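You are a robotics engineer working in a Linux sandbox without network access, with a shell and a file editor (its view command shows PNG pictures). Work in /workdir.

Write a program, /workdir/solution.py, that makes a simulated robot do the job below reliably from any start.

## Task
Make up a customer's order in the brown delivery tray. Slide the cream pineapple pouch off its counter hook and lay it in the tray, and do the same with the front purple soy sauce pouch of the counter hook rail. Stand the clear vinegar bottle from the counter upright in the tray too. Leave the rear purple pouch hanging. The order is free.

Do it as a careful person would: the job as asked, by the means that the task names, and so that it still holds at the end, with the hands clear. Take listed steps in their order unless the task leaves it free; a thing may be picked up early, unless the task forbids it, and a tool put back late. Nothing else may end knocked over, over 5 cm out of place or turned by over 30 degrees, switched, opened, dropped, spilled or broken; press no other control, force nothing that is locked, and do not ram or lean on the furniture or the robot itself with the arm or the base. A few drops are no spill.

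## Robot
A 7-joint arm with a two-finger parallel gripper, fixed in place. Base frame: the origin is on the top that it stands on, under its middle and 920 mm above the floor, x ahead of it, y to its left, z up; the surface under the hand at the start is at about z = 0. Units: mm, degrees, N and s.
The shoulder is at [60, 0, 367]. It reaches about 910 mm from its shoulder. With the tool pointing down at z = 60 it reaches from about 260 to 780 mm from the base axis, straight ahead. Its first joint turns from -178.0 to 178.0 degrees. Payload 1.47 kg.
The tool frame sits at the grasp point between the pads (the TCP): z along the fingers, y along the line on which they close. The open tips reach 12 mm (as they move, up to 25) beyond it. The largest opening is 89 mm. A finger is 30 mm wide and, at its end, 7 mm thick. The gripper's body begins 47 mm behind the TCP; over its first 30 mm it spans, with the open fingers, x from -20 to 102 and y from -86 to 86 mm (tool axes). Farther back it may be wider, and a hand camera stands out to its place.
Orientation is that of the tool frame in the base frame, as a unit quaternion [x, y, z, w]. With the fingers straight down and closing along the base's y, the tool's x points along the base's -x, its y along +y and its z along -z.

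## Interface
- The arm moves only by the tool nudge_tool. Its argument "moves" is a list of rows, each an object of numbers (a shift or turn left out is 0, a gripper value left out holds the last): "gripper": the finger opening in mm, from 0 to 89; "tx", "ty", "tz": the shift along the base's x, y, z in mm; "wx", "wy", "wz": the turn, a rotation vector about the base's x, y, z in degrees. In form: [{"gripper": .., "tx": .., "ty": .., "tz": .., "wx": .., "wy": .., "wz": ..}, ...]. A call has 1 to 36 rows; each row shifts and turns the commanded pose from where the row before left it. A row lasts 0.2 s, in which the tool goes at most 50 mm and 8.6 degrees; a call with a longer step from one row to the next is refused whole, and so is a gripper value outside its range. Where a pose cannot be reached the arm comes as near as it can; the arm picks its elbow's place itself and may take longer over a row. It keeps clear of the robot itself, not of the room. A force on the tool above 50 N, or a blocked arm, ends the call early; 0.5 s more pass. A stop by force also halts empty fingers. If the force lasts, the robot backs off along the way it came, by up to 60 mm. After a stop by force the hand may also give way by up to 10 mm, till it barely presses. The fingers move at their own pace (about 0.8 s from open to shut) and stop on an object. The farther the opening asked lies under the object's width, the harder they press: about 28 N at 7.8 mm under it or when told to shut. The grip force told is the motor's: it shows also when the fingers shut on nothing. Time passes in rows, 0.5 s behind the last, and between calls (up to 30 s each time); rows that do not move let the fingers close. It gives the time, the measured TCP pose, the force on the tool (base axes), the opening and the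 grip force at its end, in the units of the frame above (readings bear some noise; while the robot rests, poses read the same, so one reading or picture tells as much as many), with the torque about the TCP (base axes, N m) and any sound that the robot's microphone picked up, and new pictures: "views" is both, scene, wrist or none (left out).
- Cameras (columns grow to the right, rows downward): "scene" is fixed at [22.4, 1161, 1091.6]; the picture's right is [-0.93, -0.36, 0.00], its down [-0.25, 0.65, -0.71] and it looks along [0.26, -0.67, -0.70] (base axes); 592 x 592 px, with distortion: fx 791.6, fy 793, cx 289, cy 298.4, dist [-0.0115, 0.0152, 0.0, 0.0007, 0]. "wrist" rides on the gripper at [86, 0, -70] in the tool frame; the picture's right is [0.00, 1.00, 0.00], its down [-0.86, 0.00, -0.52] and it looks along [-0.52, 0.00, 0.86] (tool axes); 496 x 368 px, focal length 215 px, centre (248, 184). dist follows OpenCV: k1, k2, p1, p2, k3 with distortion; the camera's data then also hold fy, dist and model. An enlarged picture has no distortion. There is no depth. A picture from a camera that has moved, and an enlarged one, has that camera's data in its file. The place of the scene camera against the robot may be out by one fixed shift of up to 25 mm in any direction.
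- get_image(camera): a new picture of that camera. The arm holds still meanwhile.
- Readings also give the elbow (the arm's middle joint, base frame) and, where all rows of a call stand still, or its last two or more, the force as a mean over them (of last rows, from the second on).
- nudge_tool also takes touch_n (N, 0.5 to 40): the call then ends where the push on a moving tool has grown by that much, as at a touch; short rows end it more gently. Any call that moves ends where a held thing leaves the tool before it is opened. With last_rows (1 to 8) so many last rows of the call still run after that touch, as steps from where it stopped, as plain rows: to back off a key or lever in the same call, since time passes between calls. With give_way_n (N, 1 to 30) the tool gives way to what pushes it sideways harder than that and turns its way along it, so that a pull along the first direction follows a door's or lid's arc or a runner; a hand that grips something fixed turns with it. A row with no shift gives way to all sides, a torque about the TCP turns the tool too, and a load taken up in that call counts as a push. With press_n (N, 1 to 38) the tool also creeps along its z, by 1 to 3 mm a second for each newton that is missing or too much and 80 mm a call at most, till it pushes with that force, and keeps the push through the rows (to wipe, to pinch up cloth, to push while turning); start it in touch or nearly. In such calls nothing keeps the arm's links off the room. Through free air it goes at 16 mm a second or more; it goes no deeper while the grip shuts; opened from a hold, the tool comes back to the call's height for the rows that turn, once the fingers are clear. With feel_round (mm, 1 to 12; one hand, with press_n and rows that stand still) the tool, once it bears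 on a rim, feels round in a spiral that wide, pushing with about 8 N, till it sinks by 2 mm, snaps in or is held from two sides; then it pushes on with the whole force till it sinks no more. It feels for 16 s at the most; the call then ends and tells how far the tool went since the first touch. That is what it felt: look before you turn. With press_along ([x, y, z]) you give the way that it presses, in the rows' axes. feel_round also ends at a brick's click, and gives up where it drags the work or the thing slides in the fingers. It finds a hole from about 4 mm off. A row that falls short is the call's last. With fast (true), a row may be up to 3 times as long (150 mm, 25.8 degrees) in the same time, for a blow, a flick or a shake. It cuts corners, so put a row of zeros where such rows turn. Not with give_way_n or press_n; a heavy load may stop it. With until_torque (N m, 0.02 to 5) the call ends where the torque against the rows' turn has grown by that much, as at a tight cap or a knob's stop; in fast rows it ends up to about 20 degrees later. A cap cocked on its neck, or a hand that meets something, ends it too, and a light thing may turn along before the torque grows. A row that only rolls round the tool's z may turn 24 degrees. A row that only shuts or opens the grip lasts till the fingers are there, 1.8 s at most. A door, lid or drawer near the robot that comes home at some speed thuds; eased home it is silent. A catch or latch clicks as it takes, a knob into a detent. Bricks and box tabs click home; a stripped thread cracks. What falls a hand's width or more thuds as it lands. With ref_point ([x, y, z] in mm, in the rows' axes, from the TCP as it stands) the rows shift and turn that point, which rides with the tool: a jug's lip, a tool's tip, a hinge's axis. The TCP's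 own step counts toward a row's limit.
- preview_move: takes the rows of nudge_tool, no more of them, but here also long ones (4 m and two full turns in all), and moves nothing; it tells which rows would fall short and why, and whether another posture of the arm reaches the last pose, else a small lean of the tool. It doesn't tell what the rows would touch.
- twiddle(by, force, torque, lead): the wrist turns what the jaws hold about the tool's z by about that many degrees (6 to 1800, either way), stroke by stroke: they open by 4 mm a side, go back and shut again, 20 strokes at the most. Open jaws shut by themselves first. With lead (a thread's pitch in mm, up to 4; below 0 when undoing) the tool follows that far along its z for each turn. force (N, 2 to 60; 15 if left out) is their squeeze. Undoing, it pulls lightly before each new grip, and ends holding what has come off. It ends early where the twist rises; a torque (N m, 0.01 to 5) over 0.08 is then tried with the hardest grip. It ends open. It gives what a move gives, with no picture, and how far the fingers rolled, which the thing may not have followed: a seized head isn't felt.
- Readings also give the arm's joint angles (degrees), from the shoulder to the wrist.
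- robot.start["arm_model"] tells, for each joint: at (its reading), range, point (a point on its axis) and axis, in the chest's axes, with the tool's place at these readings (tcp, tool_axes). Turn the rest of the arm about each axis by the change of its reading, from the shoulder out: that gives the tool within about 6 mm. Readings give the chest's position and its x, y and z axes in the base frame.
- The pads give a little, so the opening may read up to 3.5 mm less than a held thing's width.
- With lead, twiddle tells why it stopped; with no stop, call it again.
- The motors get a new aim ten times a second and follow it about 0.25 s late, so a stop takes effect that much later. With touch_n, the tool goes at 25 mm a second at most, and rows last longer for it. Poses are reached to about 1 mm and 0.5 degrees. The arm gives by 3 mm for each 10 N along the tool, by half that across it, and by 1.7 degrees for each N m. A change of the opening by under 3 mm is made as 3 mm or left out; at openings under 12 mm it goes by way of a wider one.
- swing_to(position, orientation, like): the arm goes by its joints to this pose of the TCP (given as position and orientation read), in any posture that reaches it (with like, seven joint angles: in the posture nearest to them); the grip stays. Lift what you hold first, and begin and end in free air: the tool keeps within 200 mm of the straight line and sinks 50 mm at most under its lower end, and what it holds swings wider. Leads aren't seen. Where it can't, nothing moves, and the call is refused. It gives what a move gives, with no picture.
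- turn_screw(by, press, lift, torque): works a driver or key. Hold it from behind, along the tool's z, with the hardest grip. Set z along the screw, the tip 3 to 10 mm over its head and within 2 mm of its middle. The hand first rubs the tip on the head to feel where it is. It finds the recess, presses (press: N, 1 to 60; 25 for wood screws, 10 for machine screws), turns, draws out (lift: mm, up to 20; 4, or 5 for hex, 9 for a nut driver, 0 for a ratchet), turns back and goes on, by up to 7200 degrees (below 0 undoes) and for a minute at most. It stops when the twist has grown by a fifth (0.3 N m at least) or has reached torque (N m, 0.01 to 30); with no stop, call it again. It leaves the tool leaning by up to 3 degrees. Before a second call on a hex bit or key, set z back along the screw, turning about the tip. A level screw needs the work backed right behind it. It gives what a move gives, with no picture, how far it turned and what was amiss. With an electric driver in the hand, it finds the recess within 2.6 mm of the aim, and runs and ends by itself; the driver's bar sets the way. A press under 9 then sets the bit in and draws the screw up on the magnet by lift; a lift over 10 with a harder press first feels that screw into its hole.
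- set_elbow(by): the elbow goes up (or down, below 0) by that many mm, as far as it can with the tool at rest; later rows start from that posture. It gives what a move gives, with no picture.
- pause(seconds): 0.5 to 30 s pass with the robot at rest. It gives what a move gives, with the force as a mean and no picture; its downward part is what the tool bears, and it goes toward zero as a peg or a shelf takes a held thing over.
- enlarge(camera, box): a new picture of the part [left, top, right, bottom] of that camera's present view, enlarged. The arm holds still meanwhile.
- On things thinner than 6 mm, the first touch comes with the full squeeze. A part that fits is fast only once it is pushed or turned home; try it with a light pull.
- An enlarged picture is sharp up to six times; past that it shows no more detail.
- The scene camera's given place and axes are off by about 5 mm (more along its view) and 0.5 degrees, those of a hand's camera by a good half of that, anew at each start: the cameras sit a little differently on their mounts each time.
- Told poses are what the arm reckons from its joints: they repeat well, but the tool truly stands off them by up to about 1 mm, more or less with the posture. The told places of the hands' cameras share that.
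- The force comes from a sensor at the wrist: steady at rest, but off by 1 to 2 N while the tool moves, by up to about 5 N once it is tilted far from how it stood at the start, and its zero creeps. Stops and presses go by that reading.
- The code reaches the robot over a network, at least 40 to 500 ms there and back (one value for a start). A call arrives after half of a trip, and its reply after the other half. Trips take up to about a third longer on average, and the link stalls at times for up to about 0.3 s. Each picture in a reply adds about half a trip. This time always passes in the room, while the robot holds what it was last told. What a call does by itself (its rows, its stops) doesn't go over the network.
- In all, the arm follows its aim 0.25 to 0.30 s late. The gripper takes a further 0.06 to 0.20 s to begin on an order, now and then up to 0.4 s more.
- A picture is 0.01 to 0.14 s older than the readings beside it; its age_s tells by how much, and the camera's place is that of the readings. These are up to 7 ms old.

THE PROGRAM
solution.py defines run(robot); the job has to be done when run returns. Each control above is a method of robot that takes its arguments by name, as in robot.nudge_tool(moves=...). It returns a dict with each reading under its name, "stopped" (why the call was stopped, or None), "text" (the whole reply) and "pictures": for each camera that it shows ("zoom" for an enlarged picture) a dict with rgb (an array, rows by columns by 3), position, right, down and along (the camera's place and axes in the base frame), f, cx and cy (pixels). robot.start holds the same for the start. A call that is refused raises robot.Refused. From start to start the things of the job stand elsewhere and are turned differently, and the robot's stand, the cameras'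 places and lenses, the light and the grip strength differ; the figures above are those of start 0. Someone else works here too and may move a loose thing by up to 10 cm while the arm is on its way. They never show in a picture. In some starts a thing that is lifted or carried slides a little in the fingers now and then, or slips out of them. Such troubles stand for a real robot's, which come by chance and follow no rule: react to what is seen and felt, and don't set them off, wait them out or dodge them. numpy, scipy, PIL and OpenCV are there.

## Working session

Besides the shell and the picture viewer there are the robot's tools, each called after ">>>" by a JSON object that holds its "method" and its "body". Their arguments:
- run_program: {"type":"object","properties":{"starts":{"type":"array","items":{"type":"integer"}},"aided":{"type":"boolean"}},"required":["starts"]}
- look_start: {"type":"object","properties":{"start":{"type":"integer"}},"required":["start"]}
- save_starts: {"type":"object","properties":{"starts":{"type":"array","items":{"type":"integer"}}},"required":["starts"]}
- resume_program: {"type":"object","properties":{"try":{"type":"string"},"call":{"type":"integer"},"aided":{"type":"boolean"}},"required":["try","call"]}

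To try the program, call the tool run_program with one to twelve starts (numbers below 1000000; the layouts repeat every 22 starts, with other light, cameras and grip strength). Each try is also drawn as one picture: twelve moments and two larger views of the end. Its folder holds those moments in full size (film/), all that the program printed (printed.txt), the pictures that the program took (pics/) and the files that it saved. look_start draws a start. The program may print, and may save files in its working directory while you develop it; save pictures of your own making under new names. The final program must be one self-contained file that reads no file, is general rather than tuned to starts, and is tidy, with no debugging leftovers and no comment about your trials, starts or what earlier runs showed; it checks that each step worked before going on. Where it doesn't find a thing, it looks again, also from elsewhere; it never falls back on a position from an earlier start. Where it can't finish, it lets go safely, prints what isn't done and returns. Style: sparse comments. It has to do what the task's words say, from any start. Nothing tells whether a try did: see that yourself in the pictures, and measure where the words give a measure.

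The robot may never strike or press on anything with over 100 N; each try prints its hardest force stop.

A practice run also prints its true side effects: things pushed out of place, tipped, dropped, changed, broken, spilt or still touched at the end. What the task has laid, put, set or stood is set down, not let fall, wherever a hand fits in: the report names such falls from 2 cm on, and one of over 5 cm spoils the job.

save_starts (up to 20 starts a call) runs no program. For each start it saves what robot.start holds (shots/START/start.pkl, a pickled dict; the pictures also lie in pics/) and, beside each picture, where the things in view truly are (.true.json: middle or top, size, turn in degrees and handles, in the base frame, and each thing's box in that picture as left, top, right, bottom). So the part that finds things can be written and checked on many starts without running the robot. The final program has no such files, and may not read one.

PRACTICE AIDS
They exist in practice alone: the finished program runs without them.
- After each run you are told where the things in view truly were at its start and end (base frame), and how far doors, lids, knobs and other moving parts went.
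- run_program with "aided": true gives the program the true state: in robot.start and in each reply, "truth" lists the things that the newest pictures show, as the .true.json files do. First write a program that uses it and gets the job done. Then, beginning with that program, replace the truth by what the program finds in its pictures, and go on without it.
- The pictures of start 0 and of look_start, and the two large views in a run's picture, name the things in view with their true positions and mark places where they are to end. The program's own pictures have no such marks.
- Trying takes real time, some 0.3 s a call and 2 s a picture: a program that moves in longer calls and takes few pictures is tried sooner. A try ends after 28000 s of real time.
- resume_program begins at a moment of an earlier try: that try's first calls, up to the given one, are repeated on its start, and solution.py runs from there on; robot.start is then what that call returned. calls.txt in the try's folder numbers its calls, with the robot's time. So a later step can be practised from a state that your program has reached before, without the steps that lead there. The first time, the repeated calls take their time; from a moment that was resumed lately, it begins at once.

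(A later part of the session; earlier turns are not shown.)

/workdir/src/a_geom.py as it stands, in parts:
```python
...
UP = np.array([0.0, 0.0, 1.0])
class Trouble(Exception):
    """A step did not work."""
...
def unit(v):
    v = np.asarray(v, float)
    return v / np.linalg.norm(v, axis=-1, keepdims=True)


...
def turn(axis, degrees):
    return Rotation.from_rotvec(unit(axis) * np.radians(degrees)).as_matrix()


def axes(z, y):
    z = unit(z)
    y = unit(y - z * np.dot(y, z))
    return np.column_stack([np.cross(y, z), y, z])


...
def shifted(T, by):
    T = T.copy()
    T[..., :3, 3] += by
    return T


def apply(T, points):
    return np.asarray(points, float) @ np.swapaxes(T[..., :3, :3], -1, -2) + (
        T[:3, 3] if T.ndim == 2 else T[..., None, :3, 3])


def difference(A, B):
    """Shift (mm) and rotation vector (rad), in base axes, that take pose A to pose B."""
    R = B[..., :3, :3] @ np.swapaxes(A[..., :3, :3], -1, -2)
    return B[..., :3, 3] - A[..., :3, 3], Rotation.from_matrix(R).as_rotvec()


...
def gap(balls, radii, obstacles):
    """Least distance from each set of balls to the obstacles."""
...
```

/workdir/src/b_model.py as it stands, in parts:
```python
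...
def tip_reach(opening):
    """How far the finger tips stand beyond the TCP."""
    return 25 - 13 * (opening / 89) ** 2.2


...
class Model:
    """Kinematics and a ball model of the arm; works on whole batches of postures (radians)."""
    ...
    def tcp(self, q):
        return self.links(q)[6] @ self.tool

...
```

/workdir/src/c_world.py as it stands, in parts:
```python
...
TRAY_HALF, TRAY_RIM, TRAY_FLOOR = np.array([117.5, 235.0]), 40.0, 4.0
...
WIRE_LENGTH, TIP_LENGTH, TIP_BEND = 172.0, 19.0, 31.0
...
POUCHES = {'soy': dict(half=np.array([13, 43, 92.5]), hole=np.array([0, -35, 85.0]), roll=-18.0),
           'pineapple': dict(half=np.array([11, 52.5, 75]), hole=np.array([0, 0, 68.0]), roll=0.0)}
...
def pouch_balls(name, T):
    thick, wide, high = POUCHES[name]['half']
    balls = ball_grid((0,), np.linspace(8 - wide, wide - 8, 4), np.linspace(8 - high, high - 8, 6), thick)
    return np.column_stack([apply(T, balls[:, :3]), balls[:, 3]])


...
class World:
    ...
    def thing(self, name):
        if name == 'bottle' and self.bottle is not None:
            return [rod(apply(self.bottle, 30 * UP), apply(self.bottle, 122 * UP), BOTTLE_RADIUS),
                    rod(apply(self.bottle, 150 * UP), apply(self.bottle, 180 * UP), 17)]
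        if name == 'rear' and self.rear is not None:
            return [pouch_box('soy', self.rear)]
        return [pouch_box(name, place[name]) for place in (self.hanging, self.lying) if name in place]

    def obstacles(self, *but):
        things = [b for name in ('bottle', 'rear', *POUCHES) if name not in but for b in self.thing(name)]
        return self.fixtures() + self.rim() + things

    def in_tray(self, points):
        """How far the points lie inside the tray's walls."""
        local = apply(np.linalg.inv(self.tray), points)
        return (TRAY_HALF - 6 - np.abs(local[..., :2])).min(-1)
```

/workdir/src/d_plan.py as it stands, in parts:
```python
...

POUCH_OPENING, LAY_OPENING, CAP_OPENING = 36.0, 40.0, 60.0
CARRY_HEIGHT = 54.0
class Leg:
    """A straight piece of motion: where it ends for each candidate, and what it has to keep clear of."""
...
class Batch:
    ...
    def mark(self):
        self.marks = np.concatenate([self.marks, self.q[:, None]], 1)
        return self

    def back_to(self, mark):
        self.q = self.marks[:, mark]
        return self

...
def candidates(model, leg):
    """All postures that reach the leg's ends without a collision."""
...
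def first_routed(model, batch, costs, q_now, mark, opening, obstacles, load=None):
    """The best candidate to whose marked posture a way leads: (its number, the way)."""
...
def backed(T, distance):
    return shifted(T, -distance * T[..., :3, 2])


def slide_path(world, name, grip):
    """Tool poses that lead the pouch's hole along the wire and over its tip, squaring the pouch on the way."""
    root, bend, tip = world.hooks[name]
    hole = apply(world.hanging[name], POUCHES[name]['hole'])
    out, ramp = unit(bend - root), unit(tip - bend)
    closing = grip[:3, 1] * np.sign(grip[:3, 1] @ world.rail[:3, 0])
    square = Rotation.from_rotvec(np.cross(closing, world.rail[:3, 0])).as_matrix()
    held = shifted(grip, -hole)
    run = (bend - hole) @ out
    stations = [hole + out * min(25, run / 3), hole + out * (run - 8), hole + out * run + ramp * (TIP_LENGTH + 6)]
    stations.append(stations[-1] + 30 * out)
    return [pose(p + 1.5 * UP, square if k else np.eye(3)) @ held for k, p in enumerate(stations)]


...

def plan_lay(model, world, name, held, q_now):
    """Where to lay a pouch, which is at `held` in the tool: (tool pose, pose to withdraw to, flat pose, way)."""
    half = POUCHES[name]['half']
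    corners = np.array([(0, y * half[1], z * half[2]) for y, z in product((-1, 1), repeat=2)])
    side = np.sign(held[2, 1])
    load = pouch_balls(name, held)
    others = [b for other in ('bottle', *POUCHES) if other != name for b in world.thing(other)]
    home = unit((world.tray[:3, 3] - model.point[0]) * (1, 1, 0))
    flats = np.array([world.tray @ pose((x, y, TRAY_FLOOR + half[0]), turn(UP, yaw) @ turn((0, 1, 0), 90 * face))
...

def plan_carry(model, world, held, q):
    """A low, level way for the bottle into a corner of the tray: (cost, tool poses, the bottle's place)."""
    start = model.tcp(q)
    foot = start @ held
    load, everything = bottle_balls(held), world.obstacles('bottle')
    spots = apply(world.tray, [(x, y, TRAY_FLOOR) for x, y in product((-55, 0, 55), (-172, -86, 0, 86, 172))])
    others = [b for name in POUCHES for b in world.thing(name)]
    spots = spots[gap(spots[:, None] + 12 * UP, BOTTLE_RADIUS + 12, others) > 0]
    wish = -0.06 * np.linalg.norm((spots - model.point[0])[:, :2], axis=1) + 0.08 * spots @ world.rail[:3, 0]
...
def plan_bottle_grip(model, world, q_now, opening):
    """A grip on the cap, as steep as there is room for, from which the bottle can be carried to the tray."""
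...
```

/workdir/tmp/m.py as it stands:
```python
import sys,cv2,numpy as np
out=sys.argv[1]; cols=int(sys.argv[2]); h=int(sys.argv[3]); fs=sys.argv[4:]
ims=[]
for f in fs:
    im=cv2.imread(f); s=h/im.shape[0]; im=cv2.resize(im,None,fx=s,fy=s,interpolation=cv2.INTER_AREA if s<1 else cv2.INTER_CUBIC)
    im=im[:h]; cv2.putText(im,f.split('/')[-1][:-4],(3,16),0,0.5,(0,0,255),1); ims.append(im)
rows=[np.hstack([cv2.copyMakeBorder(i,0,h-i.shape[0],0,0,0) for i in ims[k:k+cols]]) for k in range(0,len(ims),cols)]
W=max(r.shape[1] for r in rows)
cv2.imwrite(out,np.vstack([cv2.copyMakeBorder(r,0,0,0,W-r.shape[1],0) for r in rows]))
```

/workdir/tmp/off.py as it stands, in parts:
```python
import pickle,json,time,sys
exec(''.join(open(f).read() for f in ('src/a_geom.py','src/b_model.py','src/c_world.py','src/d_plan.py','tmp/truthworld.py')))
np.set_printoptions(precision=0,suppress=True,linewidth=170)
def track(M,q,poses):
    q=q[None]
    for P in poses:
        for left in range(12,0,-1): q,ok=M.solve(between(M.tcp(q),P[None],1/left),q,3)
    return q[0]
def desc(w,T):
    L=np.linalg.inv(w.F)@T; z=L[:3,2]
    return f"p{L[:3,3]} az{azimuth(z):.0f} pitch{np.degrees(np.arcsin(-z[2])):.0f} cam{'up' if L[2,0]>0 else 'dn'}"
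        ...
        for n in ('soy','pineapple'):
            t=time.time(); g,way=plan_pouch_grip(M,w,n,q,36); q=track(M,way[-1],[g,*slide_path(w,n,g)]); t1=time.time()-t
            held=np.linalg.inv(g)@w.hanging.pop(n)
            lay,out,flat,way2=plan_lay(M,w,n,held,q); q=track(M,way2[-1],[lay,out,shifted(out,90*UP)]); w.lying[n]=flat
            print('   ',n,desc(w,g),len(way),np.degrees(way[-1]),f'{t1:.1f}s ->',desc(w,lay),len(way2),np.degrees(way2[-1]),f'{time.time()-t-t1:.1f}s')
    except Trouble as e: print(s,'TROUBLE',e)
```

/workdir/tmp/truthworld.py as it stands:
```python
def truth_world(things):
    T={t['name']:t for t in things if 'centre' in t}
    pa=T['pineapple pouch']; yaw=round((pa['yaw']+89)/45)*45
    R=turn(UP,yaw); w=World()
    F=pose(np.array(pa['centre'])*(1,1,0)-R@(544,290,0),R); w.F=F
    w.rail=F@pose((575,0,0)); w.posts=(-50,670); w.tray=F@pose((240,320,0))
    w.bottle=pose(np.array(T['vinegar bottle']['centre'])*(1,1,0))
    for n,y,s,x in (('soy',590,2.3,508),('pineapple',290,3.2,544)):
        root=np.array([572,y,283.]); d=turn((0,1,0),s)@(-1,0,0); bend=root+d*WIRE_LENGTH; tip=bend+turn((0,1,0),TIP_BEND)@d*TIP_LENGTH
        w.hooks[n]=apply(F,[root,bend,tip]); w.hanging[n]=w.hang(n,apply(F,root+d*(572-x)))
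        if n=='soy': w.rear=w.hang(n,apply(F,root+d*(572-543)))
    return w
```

```bash
cd /workdir && python3 - <<'E'
s=open('src/d_plan.py').read()
a=s.index('def slide_path'); b=s.index('def plan_lay')
s=s[:a]+'''def slide_path(world, name, held):
    """Tool poses that lead the pouch's hole along the wire and over its tip."""
    root, bend, tip = world.hooks[name]
    T = world.hanging[name]
    hole = apply(T, POUCHES[name]['hole'])
    out, ramp = unit(bend - root), unit(tip - bend)
    run = (bend - hole) @ out
    over = out * run + ramp * (TIP_LENGTH + 6)
    return [shifted(T, by + 1.5 * UP) @ np.linalg.inv(held) for by in (out * run * 0.6, out * run, over, over + 30 * out)]


def twisted(world, name, held, twist):
    """The tool pose for a grip, turned about the hole so that the wrist stays away from the rail."""
    T = world.hanging[name]
    grip, hole = T @ np.linalg.inv(held), apply(T, POUCHES[name]['hole'])
    return pose(hole, turn(np.cross(grip[:3, 2], T[:3, 0]), twist)) @ pose(-hole) @ grip


def plan_pouch_grip(model, world, name, q_now, opening):
    """A pinch on the pouch's faces, from one side: (the pouch's pose in the tool, twist, way)."""
    options, costs = [], []
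    for side, pitch, twist, height, flip in product((-1, 1), range(-20, 61, 10), (0, 7, 14, 21), (5, 20, 35, 50), (-1, 1)):
        z = np.array([0, -side * np.cos(np.radians(pitch)), -np.sin(np.radians(pitch))])
        tips = np.array([0, side * (POUCHES[name]['half'][1] - 30), height])
        options.append((np.linalg.inv(pose(tips - tip_reach(10) * z, axes(z, np.array([flip, 0, 0])))), twist))
        costs.append(0.5 * twist + 0.006 * pitch ** 2 + 0.15 * abs(height - 20))
    grips = np.array([twisted(world, name, *option) for option in options])
    slides = np.array([slide_path(world, name, held) for held, _ in options])
    rest, near = world.obstacles(name, 'rear'), world.thing('rear')
    batch = candidates(model, Leg(grips, POUCH_OPENING, rest, near)).mark()
    batch.run(Leg(backed(grips, 70), POUCH_OPENING, rest, near)).mark().back_to(0)
    batch.run(*(Leg(slides[:, k], 20, rest, near) for k in range(slides.shape[1])))
    i, way = first_routed(model, batch, np.array(costs), q_now, 1, opening, world.obstacles())
    return *options[i], way


'''+s[b:]
open('src/d_plan.py','w').write(s)
s=open('tmp/off.py').read()
s=s.replace("g,way=plan_pouch_grip(M,w,n,q,36); q=track(M,way[-1],[g,*slide_path(w,n,g)])","held,tw,way=plan_pouch_grip(M,w,n,q,36); g=twisted(w,n,held,tw); q=track(M,way[-1],[g,*slide_path(w,n,held)])").replace("held=np.linalg.inv(g)@w.hanging.pop(n)","w.hanging.pop(n)")
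open('tmp/off.py','w').write(s)
E
cat > src/e_arm.py <<'E'
# ---------------------------------------------------------------- moving

class Arm:
    def __init__(self, robot):
        self.robot, self.model, self.reading = robot, Model(robot.start), robot.start

    @property
    def pose(self):
        return pose(self.reading['position'], Rotation.from_quat(self.reading['orientation']).as_matrix())

    @property
    def q(self):
        return np.radians(self.reading['joint angles'])

    @property
    def width(self):
        return self.reading['grip_width']

    def move(self, *poses, step=30.0, spin_step=6.0, **options):
        """Straight moves through the poses. Returns why the arm stopped early, or None."""
        rows, last = [], self.pose
        for T in poses:
            shift, spin = difference(last, T)
            spin, last = np.degrees(spin), T
            n = int(max(np.linalg.norm(shift) / step, np.linalg.norm(spin) / spin_step)) + 1
            rows += [dict(zip(('tx', 'ty', 'tz', 'wx', 'wy', 'wz'), (np.r_[shift, spin] / n).tolist()))] * n
        for k in range(0, len(rows), 36):
            self.reading = self.robot.nudge_tool(moves=rows[k:k + 36], **options)
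            log(self, 'move')  # DEV
            if self.reading['stopped']:
                return self.reading['stopped']
        return None

    def grip(self, opening):
        self.reading = self.robot.nudge_tool(moves=[{'gripper': float(opening)}])
        log(self, f'grip {opening}')  # DEV

    def swing(self, way):
        """Joint moves through the postures, in hops short enough to stay on the checked line."""
        for goal in way:
            start = self.q
            hops = int(np.abs((goal - start) * (1, 1, 1, 1, 0.7, 0.7, 0.3)).max() / 0.6) + 1
            for q in np.linspace(start, goal, hops + 1)[1:]:
                T = self.model.tcp(q)
                self.reading = self.robot.swing_to(position=T[:3, 3].tolist(), like=np.degrees(q).tolist(),
                                                   orientation=Rotation.from_matrix(T[:3, :3]).as_quat().tolist())
                log(self, f'swing dq {np.degrees(np.abs(self.q - q).max()):.1f}')  # DEV
                if self.reading['stopped']:
                    return self.reading['stopped']
        return None


E
cat > tmp/dev.py <<'E'
np.set_printoptions(precision=1,suppress=True,linewidth=170)
def log(arm,what):
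    r=arm.reading
    extra=[l for l in r['text'].split('\n') if l.split(':')[0] not in ('time','position','orientation','ft_force','moment','grip_width','grip_force','joint angles','elbow','chest position','chest axes') and not l.startswith('joints allow')]
    print(f"  {r['time']:.1f} {what} p{r['position']} F{r['ft_force']} M{r['moment']} w{r['grip_width']}/{r['grip_force']}",' | '.join(extra)[:300])
def dproj(c,P):
    d=np.asarray(P,float)-c['position']; z=d@c['along']
    return np.stack([c['cx']+c['f']*(d@c['right'])/z,c['cy']+c.get('fy',c['f'])*(d@c['down'])/z],-1)
def snap(robot,P,r,cam='scene'):
    c=robot.start['pictures']['scene'] if cam=='scene' else robot.get_image(camera='wrist')['pictures']['wrist']
    u=dproj(c,P); h=c['f']*r/((np.asarray(P)-c['position'])@c['along']); H,W=c['rgb'].shape[:2]
    u=np.clip(u,h,(W-h,H-h))
    rep=robot.enlarge(camera=cam,box=[float(v) for v in (u[0]-h,u[1]-h,u[0]+h,u[1]+h)])
    if 'truth' in rep: print('    truth',[(t['name'][:9],t['centre'],t.get('yaw'),t.get('tilt')) for t in rep['truth'] if 'centre' in t and t['name'][:3] in ('soy','pin','vin','fir','thi','del')])
    return rep
E
cat > tmp/aided1.py <<'E'
def run(robot):
    arm=Arm(robot); M=arm.model; w=truth_world(robot.start['truth'])
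    arm.grip(CAP_OPENING)
    g,way=plan_bottle_grip(M,w,arm.q,CAP_OPENING); arm.swing(way)
    for k in range(3):
        rep=snap(robot,apply(w.bottle,100*UP),130)
        t=[t for t in rep['truth'] if t['name']=='vinegar bottle']
        if not t or np.linalg.norm(t[0]['centre'][:2]-w.bottle[:2,3])<3: break
        print('BOTTLE MOVED'); w.bottle=pose(np.array(t[0]['centre'])*(1,1,0))
        g,way=plan_bottle_grip(M,w,arm.q,CAP_OPENING); arm.swing(way)
    arm.move(g,step=15); arm.grip(0); snap(robot,apply(w.bottle,130*UP),130)
    c,path,spot=plan_carry(M,w,np.linalg.inv(g)@w.bottle,arm.q)
    arm.move(path[0],step=10); arm.move(*path[1:],step=20,spin_step=4); snap(robot,spot+100*UP,130)
    arm.move(shifted(path[-1],-16*UP),step=1.5,touch_n=3); arm.grip(CAP_OPENING); w.bottle=pose(spot)
    arm.move(backed(arm.pose,70)); arm.grip(POUCH_OPENING)
    for n in ('soy','pineapple'):
        held,tw,way=plan_pouch_grip(M,w,n,arm.q,POUCH_OPENING); g=twisted(w,n,held,tw); print(n,'twist',tw,np.linalg.inv(held)[:3,2:].T)
        arm.swing(way); arm.move(g,step=12); P=w.hanging[n][:3,3]+40*UP
        snap(robot,P,130); arm.grip(0); snap(robot,P,130)
        for T in slide_path(w,n,held):
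            arm.move(T,step=6,touch_n=10); snap(robot,T[:3,3]+40*UP,100)
        w.hanging.pop(n)
        lay,out,flat,way=plan_lay(M,w,n,held,arm.q); print('flat',flat[:3,3])
        arm.swing(way); arm.move(shifted(lay,12*UP),step=15); arm.move(shifted(lay,-12*UP),step=1.5,touch_n=2)
        snap(robot,flat[:3,3],130); d=arm.pose[2,3]-lay[2,3]; print('dz',d)
        arm.grip(LAY_OPENING); snap(robot,flat[:3,3],130)
        arm.move(shifted(out,d*UP),step=6); snap(robot,flat[:3,3],130); arm.move(shifted(out,90*UP)); w.lying[n]=flat
        arm.grip(POUCH_OPENING)
E
cat src/a_geom.py src/b_model.py src/c_world.py src/d_plan.py src/e_arm.py tmp/dev.py tmp/truthworld.py tmp/aided1.py > solution.py
```

```text
(no output)
```

>>> {"method": "run_program", "body": {"starts": [9], "aided": true}}

```text
start 9: the program ran to its end; ended at 100 s after 67 calls; force stops 0; side effects: none; picture: runs/007_start9/film.png
truly, at the start (base frame, mm): soy sauce pouch middle [508.0, 697.0, 194.0], turned -89.0 degrees; delivery tray top [240.0, 420.0, 4.0], turned 0.0 degrees; pineapple pouch middle [544.0, 390.0, 216.0], turned -89.0 degrees; vinegar bottle middle [336.0, 111.0, 94.0], turned -84.0 degrees; bottle cap middle [336.0, 111.0, 183.0], turned -84.0 degrees; third counter hook middle [486.0, 390.0, 294.0], turned -90.0 degrees; delivery tray middle [240.0, 420.0, 20.0], turned 0.0 degrees; peanut bag middle [199.0, 100.0, 10.0], turned -92.0 degrees
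truly, at the end (base frame, mm): soy sauce pouch middle [227.0, 504.0, 13.0]; delivery tray top [240.0, 420.0, 4.0], turned 0.0 degrees; pineapple pouch middle [252.0, 328.0, 13.0]; vinegar bottle middle [183.0, 592.0, 98.0], turned -84.0 degrees; delivery tray middle [240.0, 420.0, 20.0], turned 0.0 degrees; peanut bag middle [199.0, 100.0, 10.0], turned -92.0 degrees; third counter hook middle [486.0, 391.0, 295.0], turned -90.0 degrees; spare hook middle [237.0, 24.0, 9.0], turned 36.0 degrees; bottle cap middle [183.0, 592.0, 187.0], turned -84.0 degrees; spare hook middle [246.0, -68.0, 9.0], turned 40.0 degrees
92.0], -86.0, 18)]
  84.1 move p[379.4, 342.5, 244.8] F[2.0, -2.2, -3.4] M[0.3, -0.01, 0.24] w1.7/25.0 
    truth [('soy sauce', [227.0, 504.0, 13.0], None, None), ('pineapple', [386.0, 389.0, 232.0], None, None), ('vinegar b', [183.0, 592.0, 98.0], -84.0, 0), ('third cou', [486.0, 391.0, 295.0], -90.0, 0), ('delivery ', [240.0, 420.0, 20.0], 0.0, 0), ('first cou', [486.0, 690.0, 294.0], -90.0, 1), ('soy sauce', [543.0, 697.0, 192.0], -86.0, 18)]
  86.1 move p[349.8, 342.8, 247.1] F[3.9, -1.2, -1.7] M[0.28, 0.03, 0.17] w1.7/24.7 
    truth [('soy sauce', [227.0, 504.0, 13.0], None, None), ('pineapple', [359.0, 388.0, 232.0], None, None), ('vinegar b', [183.0, 592.0, 98.0], -84.0, 0), ('third cou', [486.0, 391.0, 295.0], -90.0, 0), ('delivery ', [240.0, 420.0, 20.0], 0.0, 0), ('first cou', [486.0, 690.0, 294.0], -90.0, 1), ('soy sauce', [543.0, 697.0, 192.0], -86.0, 18)]
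flat [240. 345.  15.]
  90.0 swing dq 2.2 p[255.3, 328.5, 148.9] F[0.5, -1.5, -2.7] M[0.25, 0.08, -0.04] w1.7/24.6 
  91.7 move p[256.4, 328.5, 86.5] F[0.3, -2.5, -0.8] M[0.29, 0.09, -0.08] w1.7/24.6 
  93.6 move p[256.0, 327.7, 80.3] F[0.9, -2.1, 0.6] M[0.25, 0.08, -0.07] w1.7/24.7 stopped in row 6: the force on the tool changed by as much as was asked; the commanded pose now lies on the row's line, as far along as the tool got
    truth [('soy sauce', [227.0, 504.0, 13.0], None, None), ('pineapple', [243.0, 346.0, 41.0], None, None), ('vinegar b', [183.0, 592.0, 98.0], -84.0, 0), ('delivery ', [240.0, 420.0, 20.0], 0.0, 0), ('third cou', [486.0, 391.0, 295.0], -90.0, 0)]
dz 6.457863855957029
  95.0 grip 40.0 p[255.0, 328.2, 80.4] F[0.8, -1.6, -1.6] M[0.27, 0.11, -0.03] w40.1/0.0 mean force: [0.74, -1.91, -0.97]
    truth [('soy sauce', [227.0, 504.0, 13.0], None, None), ('pineapple', [241.0, 341.0, 35.0], None, None), ('vinegar b', [183.0, 592.0, 98.0], -84.0, 0), ('delivery ', [240.0, 420.0, 20.0], 0.0, 0), ('third cou', [486.0, 391.0, 295.0], -90.0, 0)]
  97.8 move p[280.2, 287.0, 90.3] F[0.2, -1.8, -1.6] M[0.32, 0.1, -0.08] w40.1/0.0 
    truth [('soy sauce', [227.0, 504.0, 13.0], None, None), ('pineapple', [252.0, 328.0, 13.0], None, None), ('vinegar b', [183.0, 592.0, 98.0], -84.0, 0), ('delivery ', [240.0, 420.0, 20.0], 0.0, 0), ('third cou', [486.0, 391.0, 295.0], -90.0, 0)]
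  99.2 move p[278.6, 286.7, 173.6] F[0.5, -1.7, -2.1] M[0.37, 0.16, -0.05] w40.1/0.0 
  100.3 grip 36.0 p[278.8, 286.7, 173.5] F[0.5, -1.7, -2.0] M[0.36, 0.15, -0.05] w36.0/0.1 mean force: [0.41, -1.72, -1.89]
```

```bash
cd /workdir && cat > tmp/pr.sh <<'E'
#!/bin/bash
# compact print of a run's log
sed -e "s/('\(delivery \|third cou\|first cou\)', [^)]*), \?//g" -e "s/, ('\(delivery \|third cou\|first cou\)', [^)]*)//g" -e 's/\.0\b//g' -e 's/, None, None//g' -e 's/; the commanded pose now lies.*//' -e 's/mean force.*//' -e 's/ M\[[^]]*\]//' -e "s/'//g" -e 's/, /,/g' $1/printed.txt
E
chmod +x tmp/pr.sh; tmp/pr.sh runs/007_start9 | head -60; python3 tmp/m.py tmp/v.png 6 330 $(ls runs/007_start9/pics/*zoom*.png)
```

```text
  1.2 grip 60 p[227,354.1,364.2] F[0,0.1,-0.1] w60/0 
  4.4 swing dq 1.5 p[328.9,235.6,319] F[0.1,0.1,-0.7] w60/0.1 
  5.7 swing dq 1.1 p[354.9,106.1,259.5] F[0.4,0,-0.4] w60/0.1 
    truth [(soy sauce,[508,697,194],-89,18),(pineapple,[544,390,216],-89,0),(vinegar b,[336,111,94],-84,0)]
  8.4 move p[338.9,109.9,192.1] F[-0.1,-0.1,-0.6] w60/0 
  10.1 grip 0 p[339.1,110.1,192.1] F[0,0.8,-0.4] w30.7/28.1 
    truth [(soy sauce,[508,697,194],-89,18),(pineapple,[544,390,216],-89,0),(vinegar b,[336,111,94],-84,0)]
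  12.8 move p[337.8,110,246.3] F[0.2,0,-4.4] w30.7/28 
  19.7 move p[185.6,591.4,204] F[-0.1,0,-4.8] w30.7/28.1 
    truth [(soy sauce,[508,697,194],-89,18),(pineapple,[544,390,216],-89,0),(vinegar b,[183,592,106],-84,0),(soy sauce,[543,697,192],-88,18)]
  22.2 move p[186.1,591.8,196.2] F[-0.1,-0.4,-3.1] w30.7/27.9 stopped in row 8: the force on the tool changed by as much as was asked
  23.5 grip 60 p[186.1,591.9,196.3] F[-0.1,-0.3,-0.6] w59.5/0.1 
  24.8 move p[203.1,586.3,263.8] F[-0.3,-0.5,-0.8] w59.5/0.1 
  26.1 grip 36 p[203.2,586.4,264] F[-0.5,-0.4,-1] w35.5/0.1 
soy twist 14 [[  0.    1.   -0.2]
 [  0.  -37.5  24.3]]
  27.9 swing dq 4 p[246.4,637.3,253] F[0.1,-1.1,-1.7] w35.5/0.1 
  29.6 swing dq 4.1 p[356.4,655,254.7] F[0.4,-2.5,-1.6] w35.5/0.1 
  31.1 swing dq 2.6 p[493.7,609.2,260.9] F[0.9,-2.7,-1.1] w35.5/0.1 
  33 move p[509.5,668,228.3] F[1.7,-2,-1.1] w35.5/0 
    truth [(soy sauce,[508,697,194],-89,18),(pineapple,[544,390,216],-89,0),(vinegar b,[183,592,98],-84,0),(soy sauce,[549,702,193],-86,15)]
  34.5 grip 0 p[509,668.6,228.3] F[1.5,-2.6,-1.1] w18.5/27.2 
    truth [(soy sauce,[515,697,194],-89,18),(pineapple,[544,390,216],-89,0),(vinegar b,[183,592,98],-84,0),(soy sauce,[544,697,192],-87,18)]
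  38 move p[442.7,667.7,232.7] F[0.7,-2.3,-3.1] w1.7/24.9 
    truth [(soy sauce,[446,693,195]),(pineapple,[544,390,216],-89,0),(vinegar b,[183,592,98],-84,0),(soy sauce,[544,697,192],-86,18)]
  40.6 move p[400.4,669,234.1] F[1.5,-2.3,-2.9] w1.7/24 
    truth [(soy sauce,[401,702,194]),(pineapple,[544,390,216],-89,0),(vinegar b,[183,592,98],-84,0),(soy sauce,[544,697,192],-86,18)]
  42.5 move p[379.6,669.1,248.1] F[0.8,-2.6,-3.1] w1.7/24.6 
    truth [(soy sauce,[383,701,205]),(pineapple,[544,390,216],-89,0),(vinegar b,[183,592,98],-84,0),(soy sauce,[544,697,192],-87,18)]
  44.5 move p[352.9,668.5,252] F[5,-1.5,-1.1] w1.7/25 
    truth [(soy sauce,[359,702,209]),(pineapple,[544,390,216],-89,0),(vinegar b,[183,592,98],-84,0),(soy sauce,[544,697,192],-86,18)]
flat [240. 495.  17.]
  47.5 swing dq 6.8 p[322.3,590.9,399.7] F[1,-2.4,-3.2] w1.7/24.9 
  49.7 swing dq 5.7 p[227.6,461.8,286.5] F[0.9,-2,-3.2] w1.7/25.3 
  51 swing dq 1 p[238,472,211] F[0.7,-1.8,-3] w1.7/24.6 
  52.2 swing dq 2.9 p[264.6,478.3,136.3] F[0.6,-1.8,-3.2] w1.7/24.7 
  54 move p[265,478.8,73.8] F[2.5,-2.5,1.4] w1.7/24.7 
  58.1 move p[264.1,477.8,46.9] F[0.9,-2.4,-1] w1.7/25 
    truth [(soy sauce,[228,506,20]),(pineapple,[544,390,216],-89,0),(vinegar b,[183,592,98],-84,0),(soy sauce,[543,697,192],-86,18)]
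dz -13.975592189649838
  59.5 grip 40 p[263.9,478.8,46.9] F[0.8,-1.6,-1.5] w40.1/0.1 
    truth [(soy sauce,[226,505,14]),(pineapple,[544,390,216],-89,0),(vinegar b,[183,592,98],-84,0),(soy sauce,[543,697,192],-86,18)]
  62.2 move p[275.7,430.8,57.1] F[0.6,-1.9,-0.9] w40.1/0.1 
    truth [(soy sauce,[227,504,13]),(pineapple,[544,390,216],-89,0),(vinegar b,[183,592,98],-84,0),(soy sauce,[543,697,192],-86,18)]
  63.9 move p[275.6,430.6,160.3] F[0.6,-2.2,-1.8] w40.1/0 
  65 grip 36 p[275.6,431,160.3] F[0.4,-2.1,-1.7] w36/0 
pineapple twist 7 [[ -0.    1.   -0. ]
 [ -0.  -47.4   5. ]]
  67.6 swing dq 3.9 p[388.7,387,175.1] F[1.1,-2,-1.3] w36/0 
  69.2 swing dq 4.1 p[493.4,272.8,216.2] F[1.8,-1.8,-1.9] w36/0.1 
  70.2 swing dq 4.6 p[528.9,273.3,221.7] F[1.8,-1.8,-1.8] w36/0.1 
  72.9 move p[539.7,342.1,221.4] F[1.7,-1.9,-2] w36/0.1 
    truth [(soy sauce,[227,504,13]),(pineapple,[544,390,216],-89,0),(vinegar b,[183,592,98],-84,0),(soy sauce,[543,697,192],-86,18)]
  74.7 grip 0 p[539.7,342.2,221.2] F[2,-1.9,-2.3] w16.1/27.8 
    truth [(soy sauce,[227,504,13]),(pineapple,[543,390,216],-91,1),(vinegar b,[183,592,98],-84,0),(soy sauce,[543,697,192],-86,18)]
  79 move p[456.8,342.5,228.9] F[1.9,-2.1,-3.4] w1.7/24.5 
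    truth [(soy sauce,[227,504,13]),(pineapple,[458,388,219]),(vinegar b,[183,592,98],-84,0),(soy sauce,[543,697,192],-86,18)]
  82.2 move p[400,342.8,230.7] F[3.2,-1.5,-1.8] w1.7/25.1 
    truth [(soy sauce,[227,504,13]),(pineapple,[408,389,219]),(vinegar b,[183,592,98],-84,0),(soy sauce,[543,697,192],-86,18)]
  84.1 move p[379.4,342.5,244.8] F[2,-2.2,-3.4] w1.7/25 
```

View /workdir/tmp/v.png

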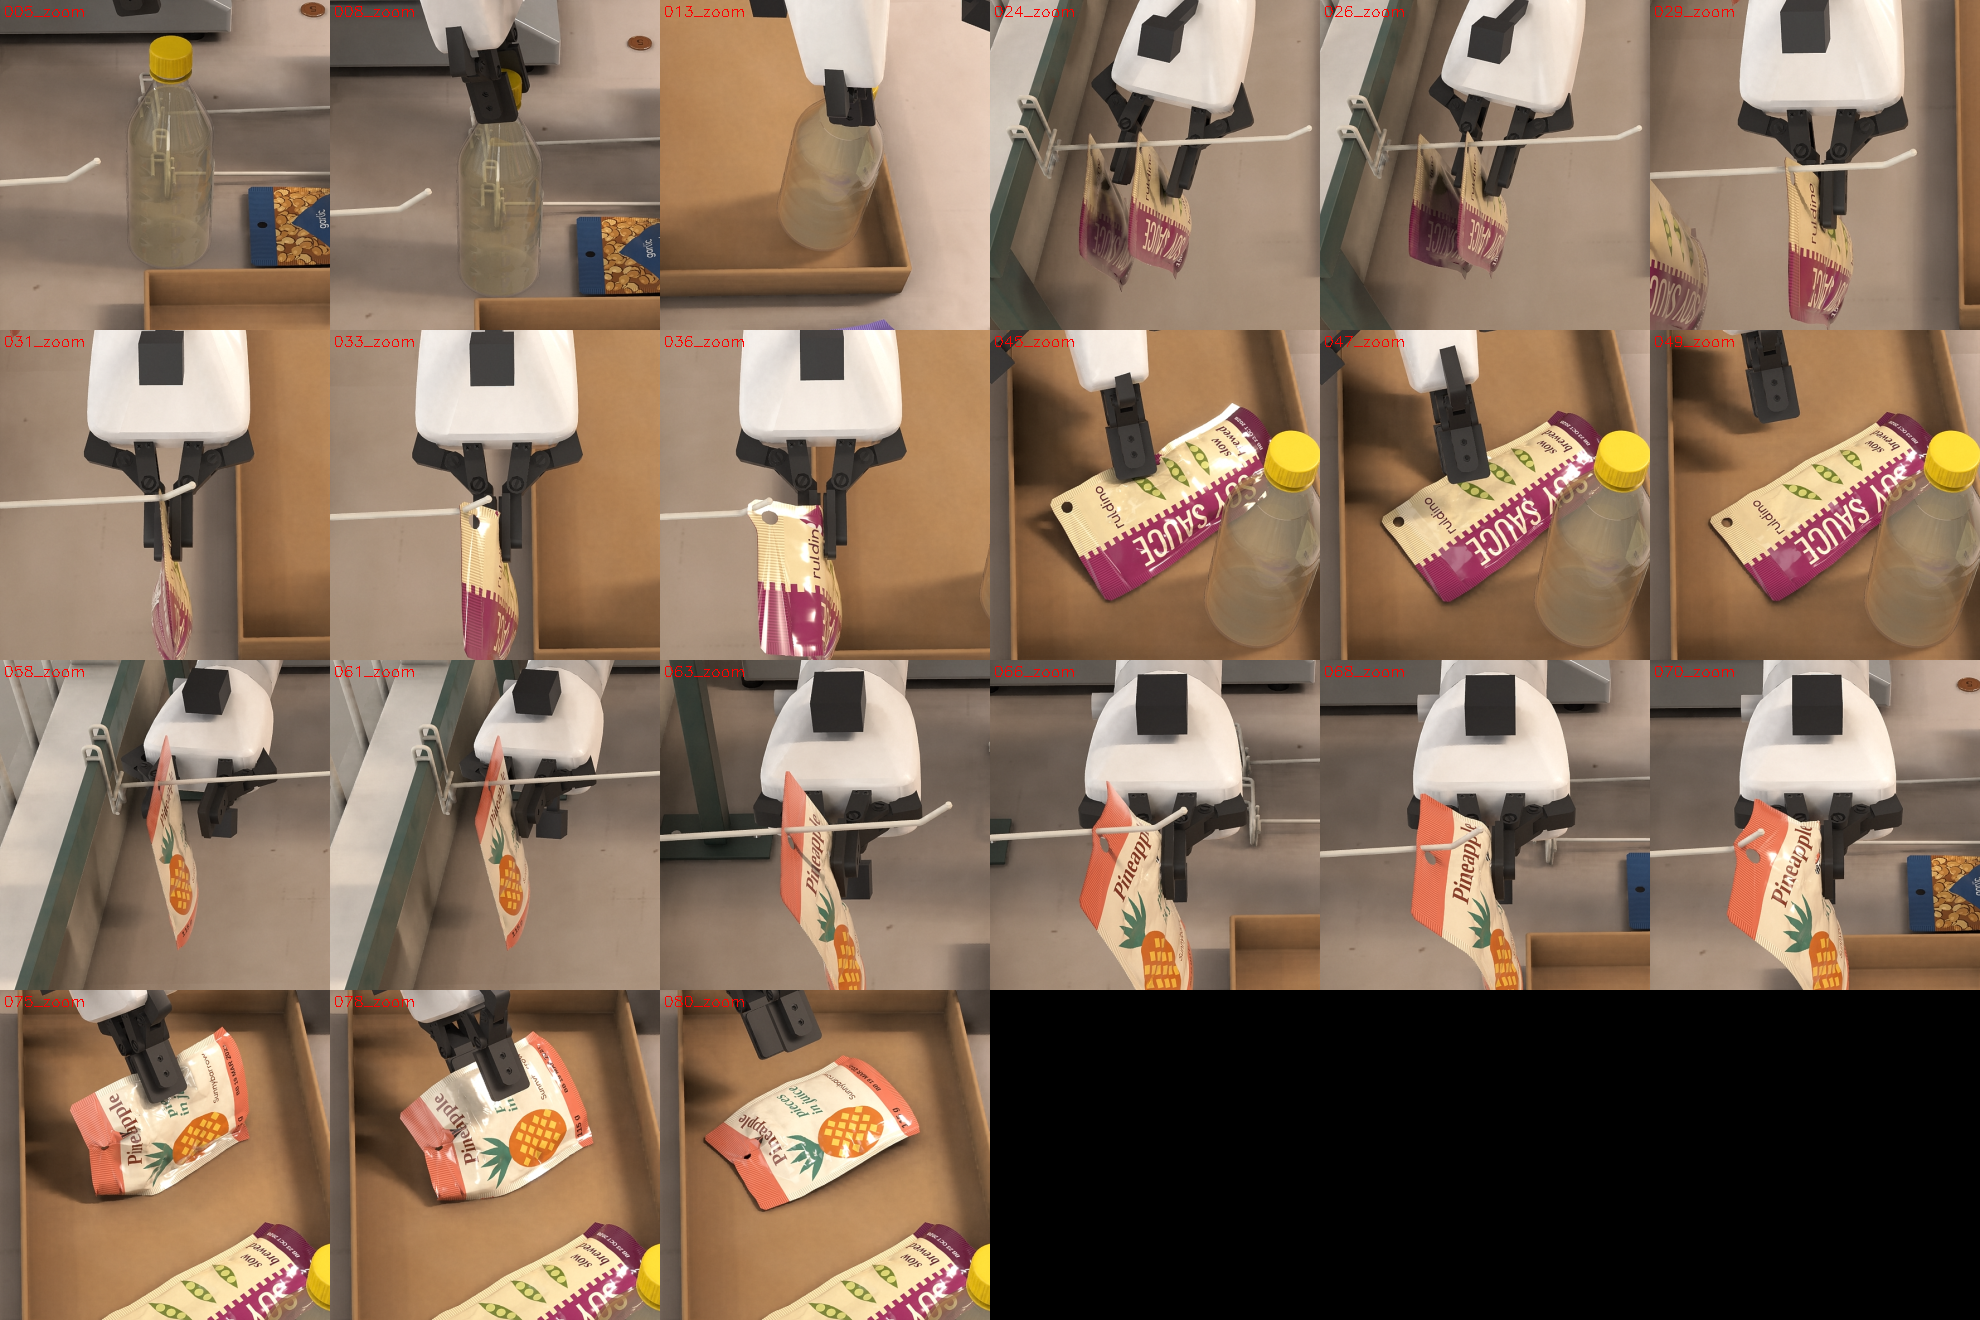

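```bash
cd /workdir && python3 tmp/m.py tmp/v.png 3 500 runs/007_start9/pics/0{33,36,66,68,70,80}_zoom.png
```

```text
(no output)
```

View /workdir/tmp/v.png

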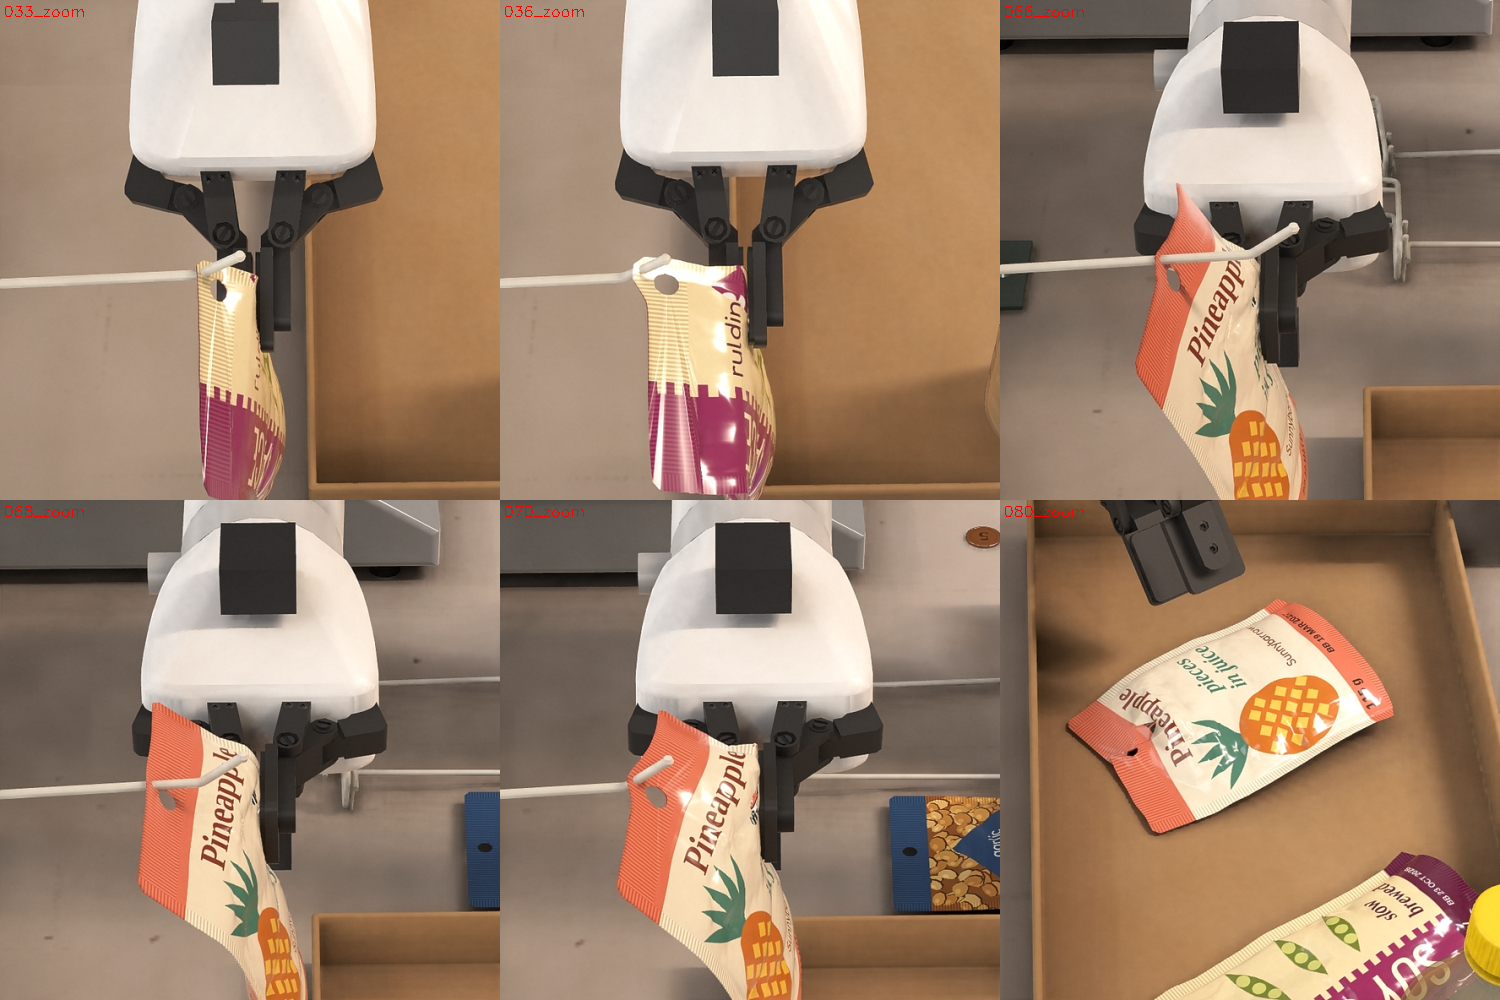

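```bash
cd /workdir && python3 - <<'E'
s=open('src/d_plan.py').read()
a=s.index('def slide_path'); b=s.index('def plan_carry')
s=s[:a]+'''def slide_path(world, name, held):
    """Tool poses that lead the pouch's hole along the wire, up its bent end and well clear of the tip."""
    root, bend, tip = world.hooks[name]
    T = world.hanging[name]
    out, ramp = unit(bend - root), unit(tip - bend)
    run = out * ((bend - apply(T, POUCHES[name]['hole'])) @ out)
    over = run + ramp * (TIP_LENGTH + 8) + 4 * UP
    stations = (0.4 * run + 2 * UP, run + 2 * UP, over, over + 18 * ramp + 14 * UP, over + 45 * ramp + 18 * UP)
    return [shifted(T, by) @ np.linalg.inv(held) for by in stations]


def twisted(world, name, held, twist):
    """The tool pose for a grip, turned about the pads so that the wrist stays away from the rail."""
    T = world.hanging[name]
    grip = T @ np.linalg.inv(held)
    pads = apply(grip, (0, 0, 10))
    return pose(pads, turn(np.cross(grip[:3, 2], T[:3, 0]), twist)) @ pose(-pads) @ grip


def pinch(name, side, pitch, flip):
    """A pouch's pose in the tool when the pads hold its top right next to the hole, or None if they'd miss it."""
    shape = POUCHES[name]
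    upright = turn((1, 0, 0), -shape['roll'])
    z = upright @ (0, -side * np.cos(np.radians(pitch)), -np.sin(np.radians(pitch)))
    beside = upright @ (0, side * np.sin(np.radians(pitch)), -np.cos(np.radians(pitch)))
    pad = np.array([a * z + b * beside for a, b in product(range(-38, 0, 4), range(-14, 15, 4))])
    for past in range(8, 37, 4):
        tips = shape['hole'] + 26 * beside + past * z
        if (np.abs(tips + pad) < shape['half']).all(1).mean() > 0.8:
            return np.linalg.inv(pose(tips - tip_reach(0) * z, axes(z, np.array([flip, 0, 0]))))
    return None


def plan_pouch_grip(model, world, name, q_now, opening):
    """A pinch on the pouch's top: (the pouch's pose in the tool, twist, way)."""
    options, costs = [], []
    for side, pitch, flip in product((-1, 1), range(20, 91, 7), (-1, 1)):
        held = pinch(name, side, pitch, flip)
        for twist in (0, 7, 14, 21, 28, 35) if held is not None else ():
            options.append((held, twist))
            costs.append(0.35 * twist + 0.2 * abs(pitch - 70))
    grips = np.array([twisted(world, name, *option) for option in options])
    slides = np.array([slide_path(world, name, held) for held, _ in options])
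    rest, near = world.obstacles(name, 'rear'), world.thing('rear')
    batch = candidates(model, Leg(grips, POUCH_OPENING, rest, near)).mark()
    batch.run(Leg(backed(grips, 70), POUCH_OPENING, rest, near)).mark().back_to(0)
    batch.run(*(Leg(slides[:, k], 2, rest, near, margin=0) for k in range(slides.shape[1])))
    i, way = first_routed(model, batch, np.array(costs), q_now, 1, opening, world.obstacles())
    return *options[i], way


def drape(name, held, flat, slope):
    """Tool poses that set a hanging pouch's foot down and then lay it over into the pose `flat`."""
    half = POUCHES[name]['half']
    tool = flat @ np.linalg.inv(held)
    pads = apply(tool, (0, 0, 12))
    along = unit(unit(pads - flat[:3, 3]) + flat[:3, 2])
    hinge = np.cross(along, UP)
    length = (pads - flat[:3, 3]) @ along + 0.9 * np.abs(along @ flat[:3, :3]) @ half
    foot = np.array([*(pads - length * along)[:2], TRAY_FLOOR])
    poses = []
    for lean, bend, rise in ((90, 90, 50), (90, 90, 4), (68, 78, 4), (45, (78 + slope) / 2, 6), (24, slope, 10), (0, slope, 28)):
        at = foot + turn(hinge, lean) @ along * (length - 8 * (0 < lean < 90) - 12 * (lean == 0)) + rise * UP
        poses.append(pose(at, turn(hinge, bend)) @ pose(-pads) @ tool)
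    return poses


def plan_lay(model, world, name, held, q_now):
    """Where to lay a pouch that is at `held` in the tool: (tool poses, pose to withdraw to, flat pose, way)."""
    half = POUCHES[name]['half']
    corners = np.array([(0, y * half[1], z * half[2]) for y, z in product((-1, 1), repeat=2)])
    others = [b for other in ('bottle', *POUCHES) if other != name for b in world.thing(other)]
    home = unit((world.tray[:3, 3] - model.point[0]) * (1, 1, 0))
    turns = [turn(UP, yaw) @ turn((0, 1, 0), 90 * face) for yaw, face in product(range(0, 360, 15), (-1, 1))]
    flats = world.tray @ np.array([pose((x, y, TRAY_FLOOR + half[0]), R)
                                   for x, y, R in product(range(-45, 46, 15), range(-165, 166, 15), turns)])
    outline = pouch_balls(name, np.eye(4))
    room = np.minimum(world.in_tray(apply(flats, corners)).min(1), gap(apply(flats, outline[:, :3]), outline[:, 3], others))
    flats, room = flats[room > 10], room[room > 10]
    if not len(flats):
        raise Trouble('no room in the tray')
    wish = 200 / np.minimum(room, 35) - 0.03 * (flats[:, :3, 3] @ home)
    best = np.argsort(wish + np.random.default_rng(0).uniform(0, 8, len(wish)))[:200]
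    options = list(product(best, (45, 60)))
    paths = np.array([drape(name, held, flats[k], slope) for k, slope in options])
    costs = np.array([wish[k] + 0.1 * slope for k, slope in options])
    outs = backed(paths[:, -1], 45)
    everything = world.obstacles(name)
    batch = candidates(model, Leg(paths[:, -1], LAY_OPENING, everything)).mark()
    batch.run(*(Leg(paths[:, k], 2, everything) for k in range(paths.shape[1] - 2, -1, -1))).mark().back_to(0)
    batch.run(Leg(outs, LAY_OPENING, everything), Leg(shifted(outs, 60 * UP), LAY_OPENING, everything))
    i, way = first_routed(model, batch, costs, q_now, 1, 2, everything, pouch_balls(name, held))
    return paths[i], outs[i], flats[options[i][0]], way


'''+s[b:]
s=s.replace("POUCH_OPENING, LAY_OPENING, CAP_OPENING = 36.0, 40.0, 60.0","POUCH_OPENING, LAY_OPENING, CAP_OPENING = 28.0, 28.0, 60.0")
open('src/d_plan.py','w').write(s)
s=open('tmp/off.py').read()
s=s.replace("[lay,out,shifted(out,90*UP)]","[*lay,out,shifted(out,60*UP)]").replace("desc(w,lay)","desc(w,lay[-1])").replace("n,desc(w,g)","n,tw,desc(w,g)")
open('tmp/off.py','w').write(s)
E
OMP_NUM_THREADS=1 python3 tmp/off.py 0 2 4 13 9
cat > tmp/aided2.py <<'E'
def run(robot):
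    arm=Arm(robot); M=arm.model; w=truth_world(robot.start['truth'])
    arm.grip(POUCH_OPENING)
    for n in ('soy','pineapple'):
        held,tw,way=plan_pouch_grip(M,w,n,arm.q,POUCH_OPENING); g=twisted(w,n,held,tw); print(n,'twist',tw,np.linalg.inv(held)[:3,2:].T)
        arm.swing(way); arm.move(g,step=12); P=w.hanging[n][:3,3]+60*UP
        snap(robot,P,100); arm.grip(0); arm.reading=robot.pause(seconds=1); log(arm,'pause'); snap(robot,P,100)
        for T in slide_path(w,n,held):
            arm.move(T,step=4,touch_n=10); snap(robot,T[:3,3]+10*UP,80)
        w.hanging.pop(n)
        lay,out,flat,way=plan_lay(M,w,n,held,arm.q); print('flat',flat[:3,3])
        arm.swing(way)
        for k,T in enumerate(lay[1:]):
            arm.move(T,step=12)
            if k!=1: snap(robot,flat[:3,3]+50*UP,150)
        arm.grip(LAY_OPENING)
        arm.move(out,step=8); snap(robot,flat[:3,3],150); arm.move(shifted(out,60*UP)); w.lying[n]=flat
E
cat src/a_geom.py src/b_model.py src/c_world.py src/d_plan.py src/e_arm.py tmp/dev.py tmp/truthworld.py tmp/aided2.py > solution.py
```

```text
0 bottle p[571. 141. 189.] az30 pitch30 camdn 3 -> p[185. 487. 201.] az90 pitch30 camdn 1.6s
0 TROUBLE no free way for the arm
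2 bottle p[482. 126. 192.] az-30 pitch90 camdn 1 -> p[185. 492. 204.] az-18 pitch90 camdn 1.8s
2 TROUBLE no free way for the arm
4 bottle p[409. -77. 191.] az-75 pitch60 camdn 1 -> p[187. 150. 203.] az-135 pitch60 camdn 1.6s
    soy 7 p[507. 614. 276.] az-63 pitch74 camdn 2 [ 99.  11.   1. 103. -17.  63. -74.] 0.6s -> p[262. 269.  42.] az85 pitch60 camup 2 [ 56. -12.   6. 148.   2.  43. -27.] 0.8s
4 TROUBLE no free way for the arm
13 bottle p[ 444. -132.  192.] az15 pitch90 camdn 1 -> p[185. 492. 204.] az97 pitch90 camdn 2.0s
13 TROUBLE no free way for the arm
9 bottle p[338.  10. 192.] az165 pitch75 camup 1 -> p[187. 491. 204.] az165 pitch75 camup 1.9s
9 TROUBLE no free way for the arm
```

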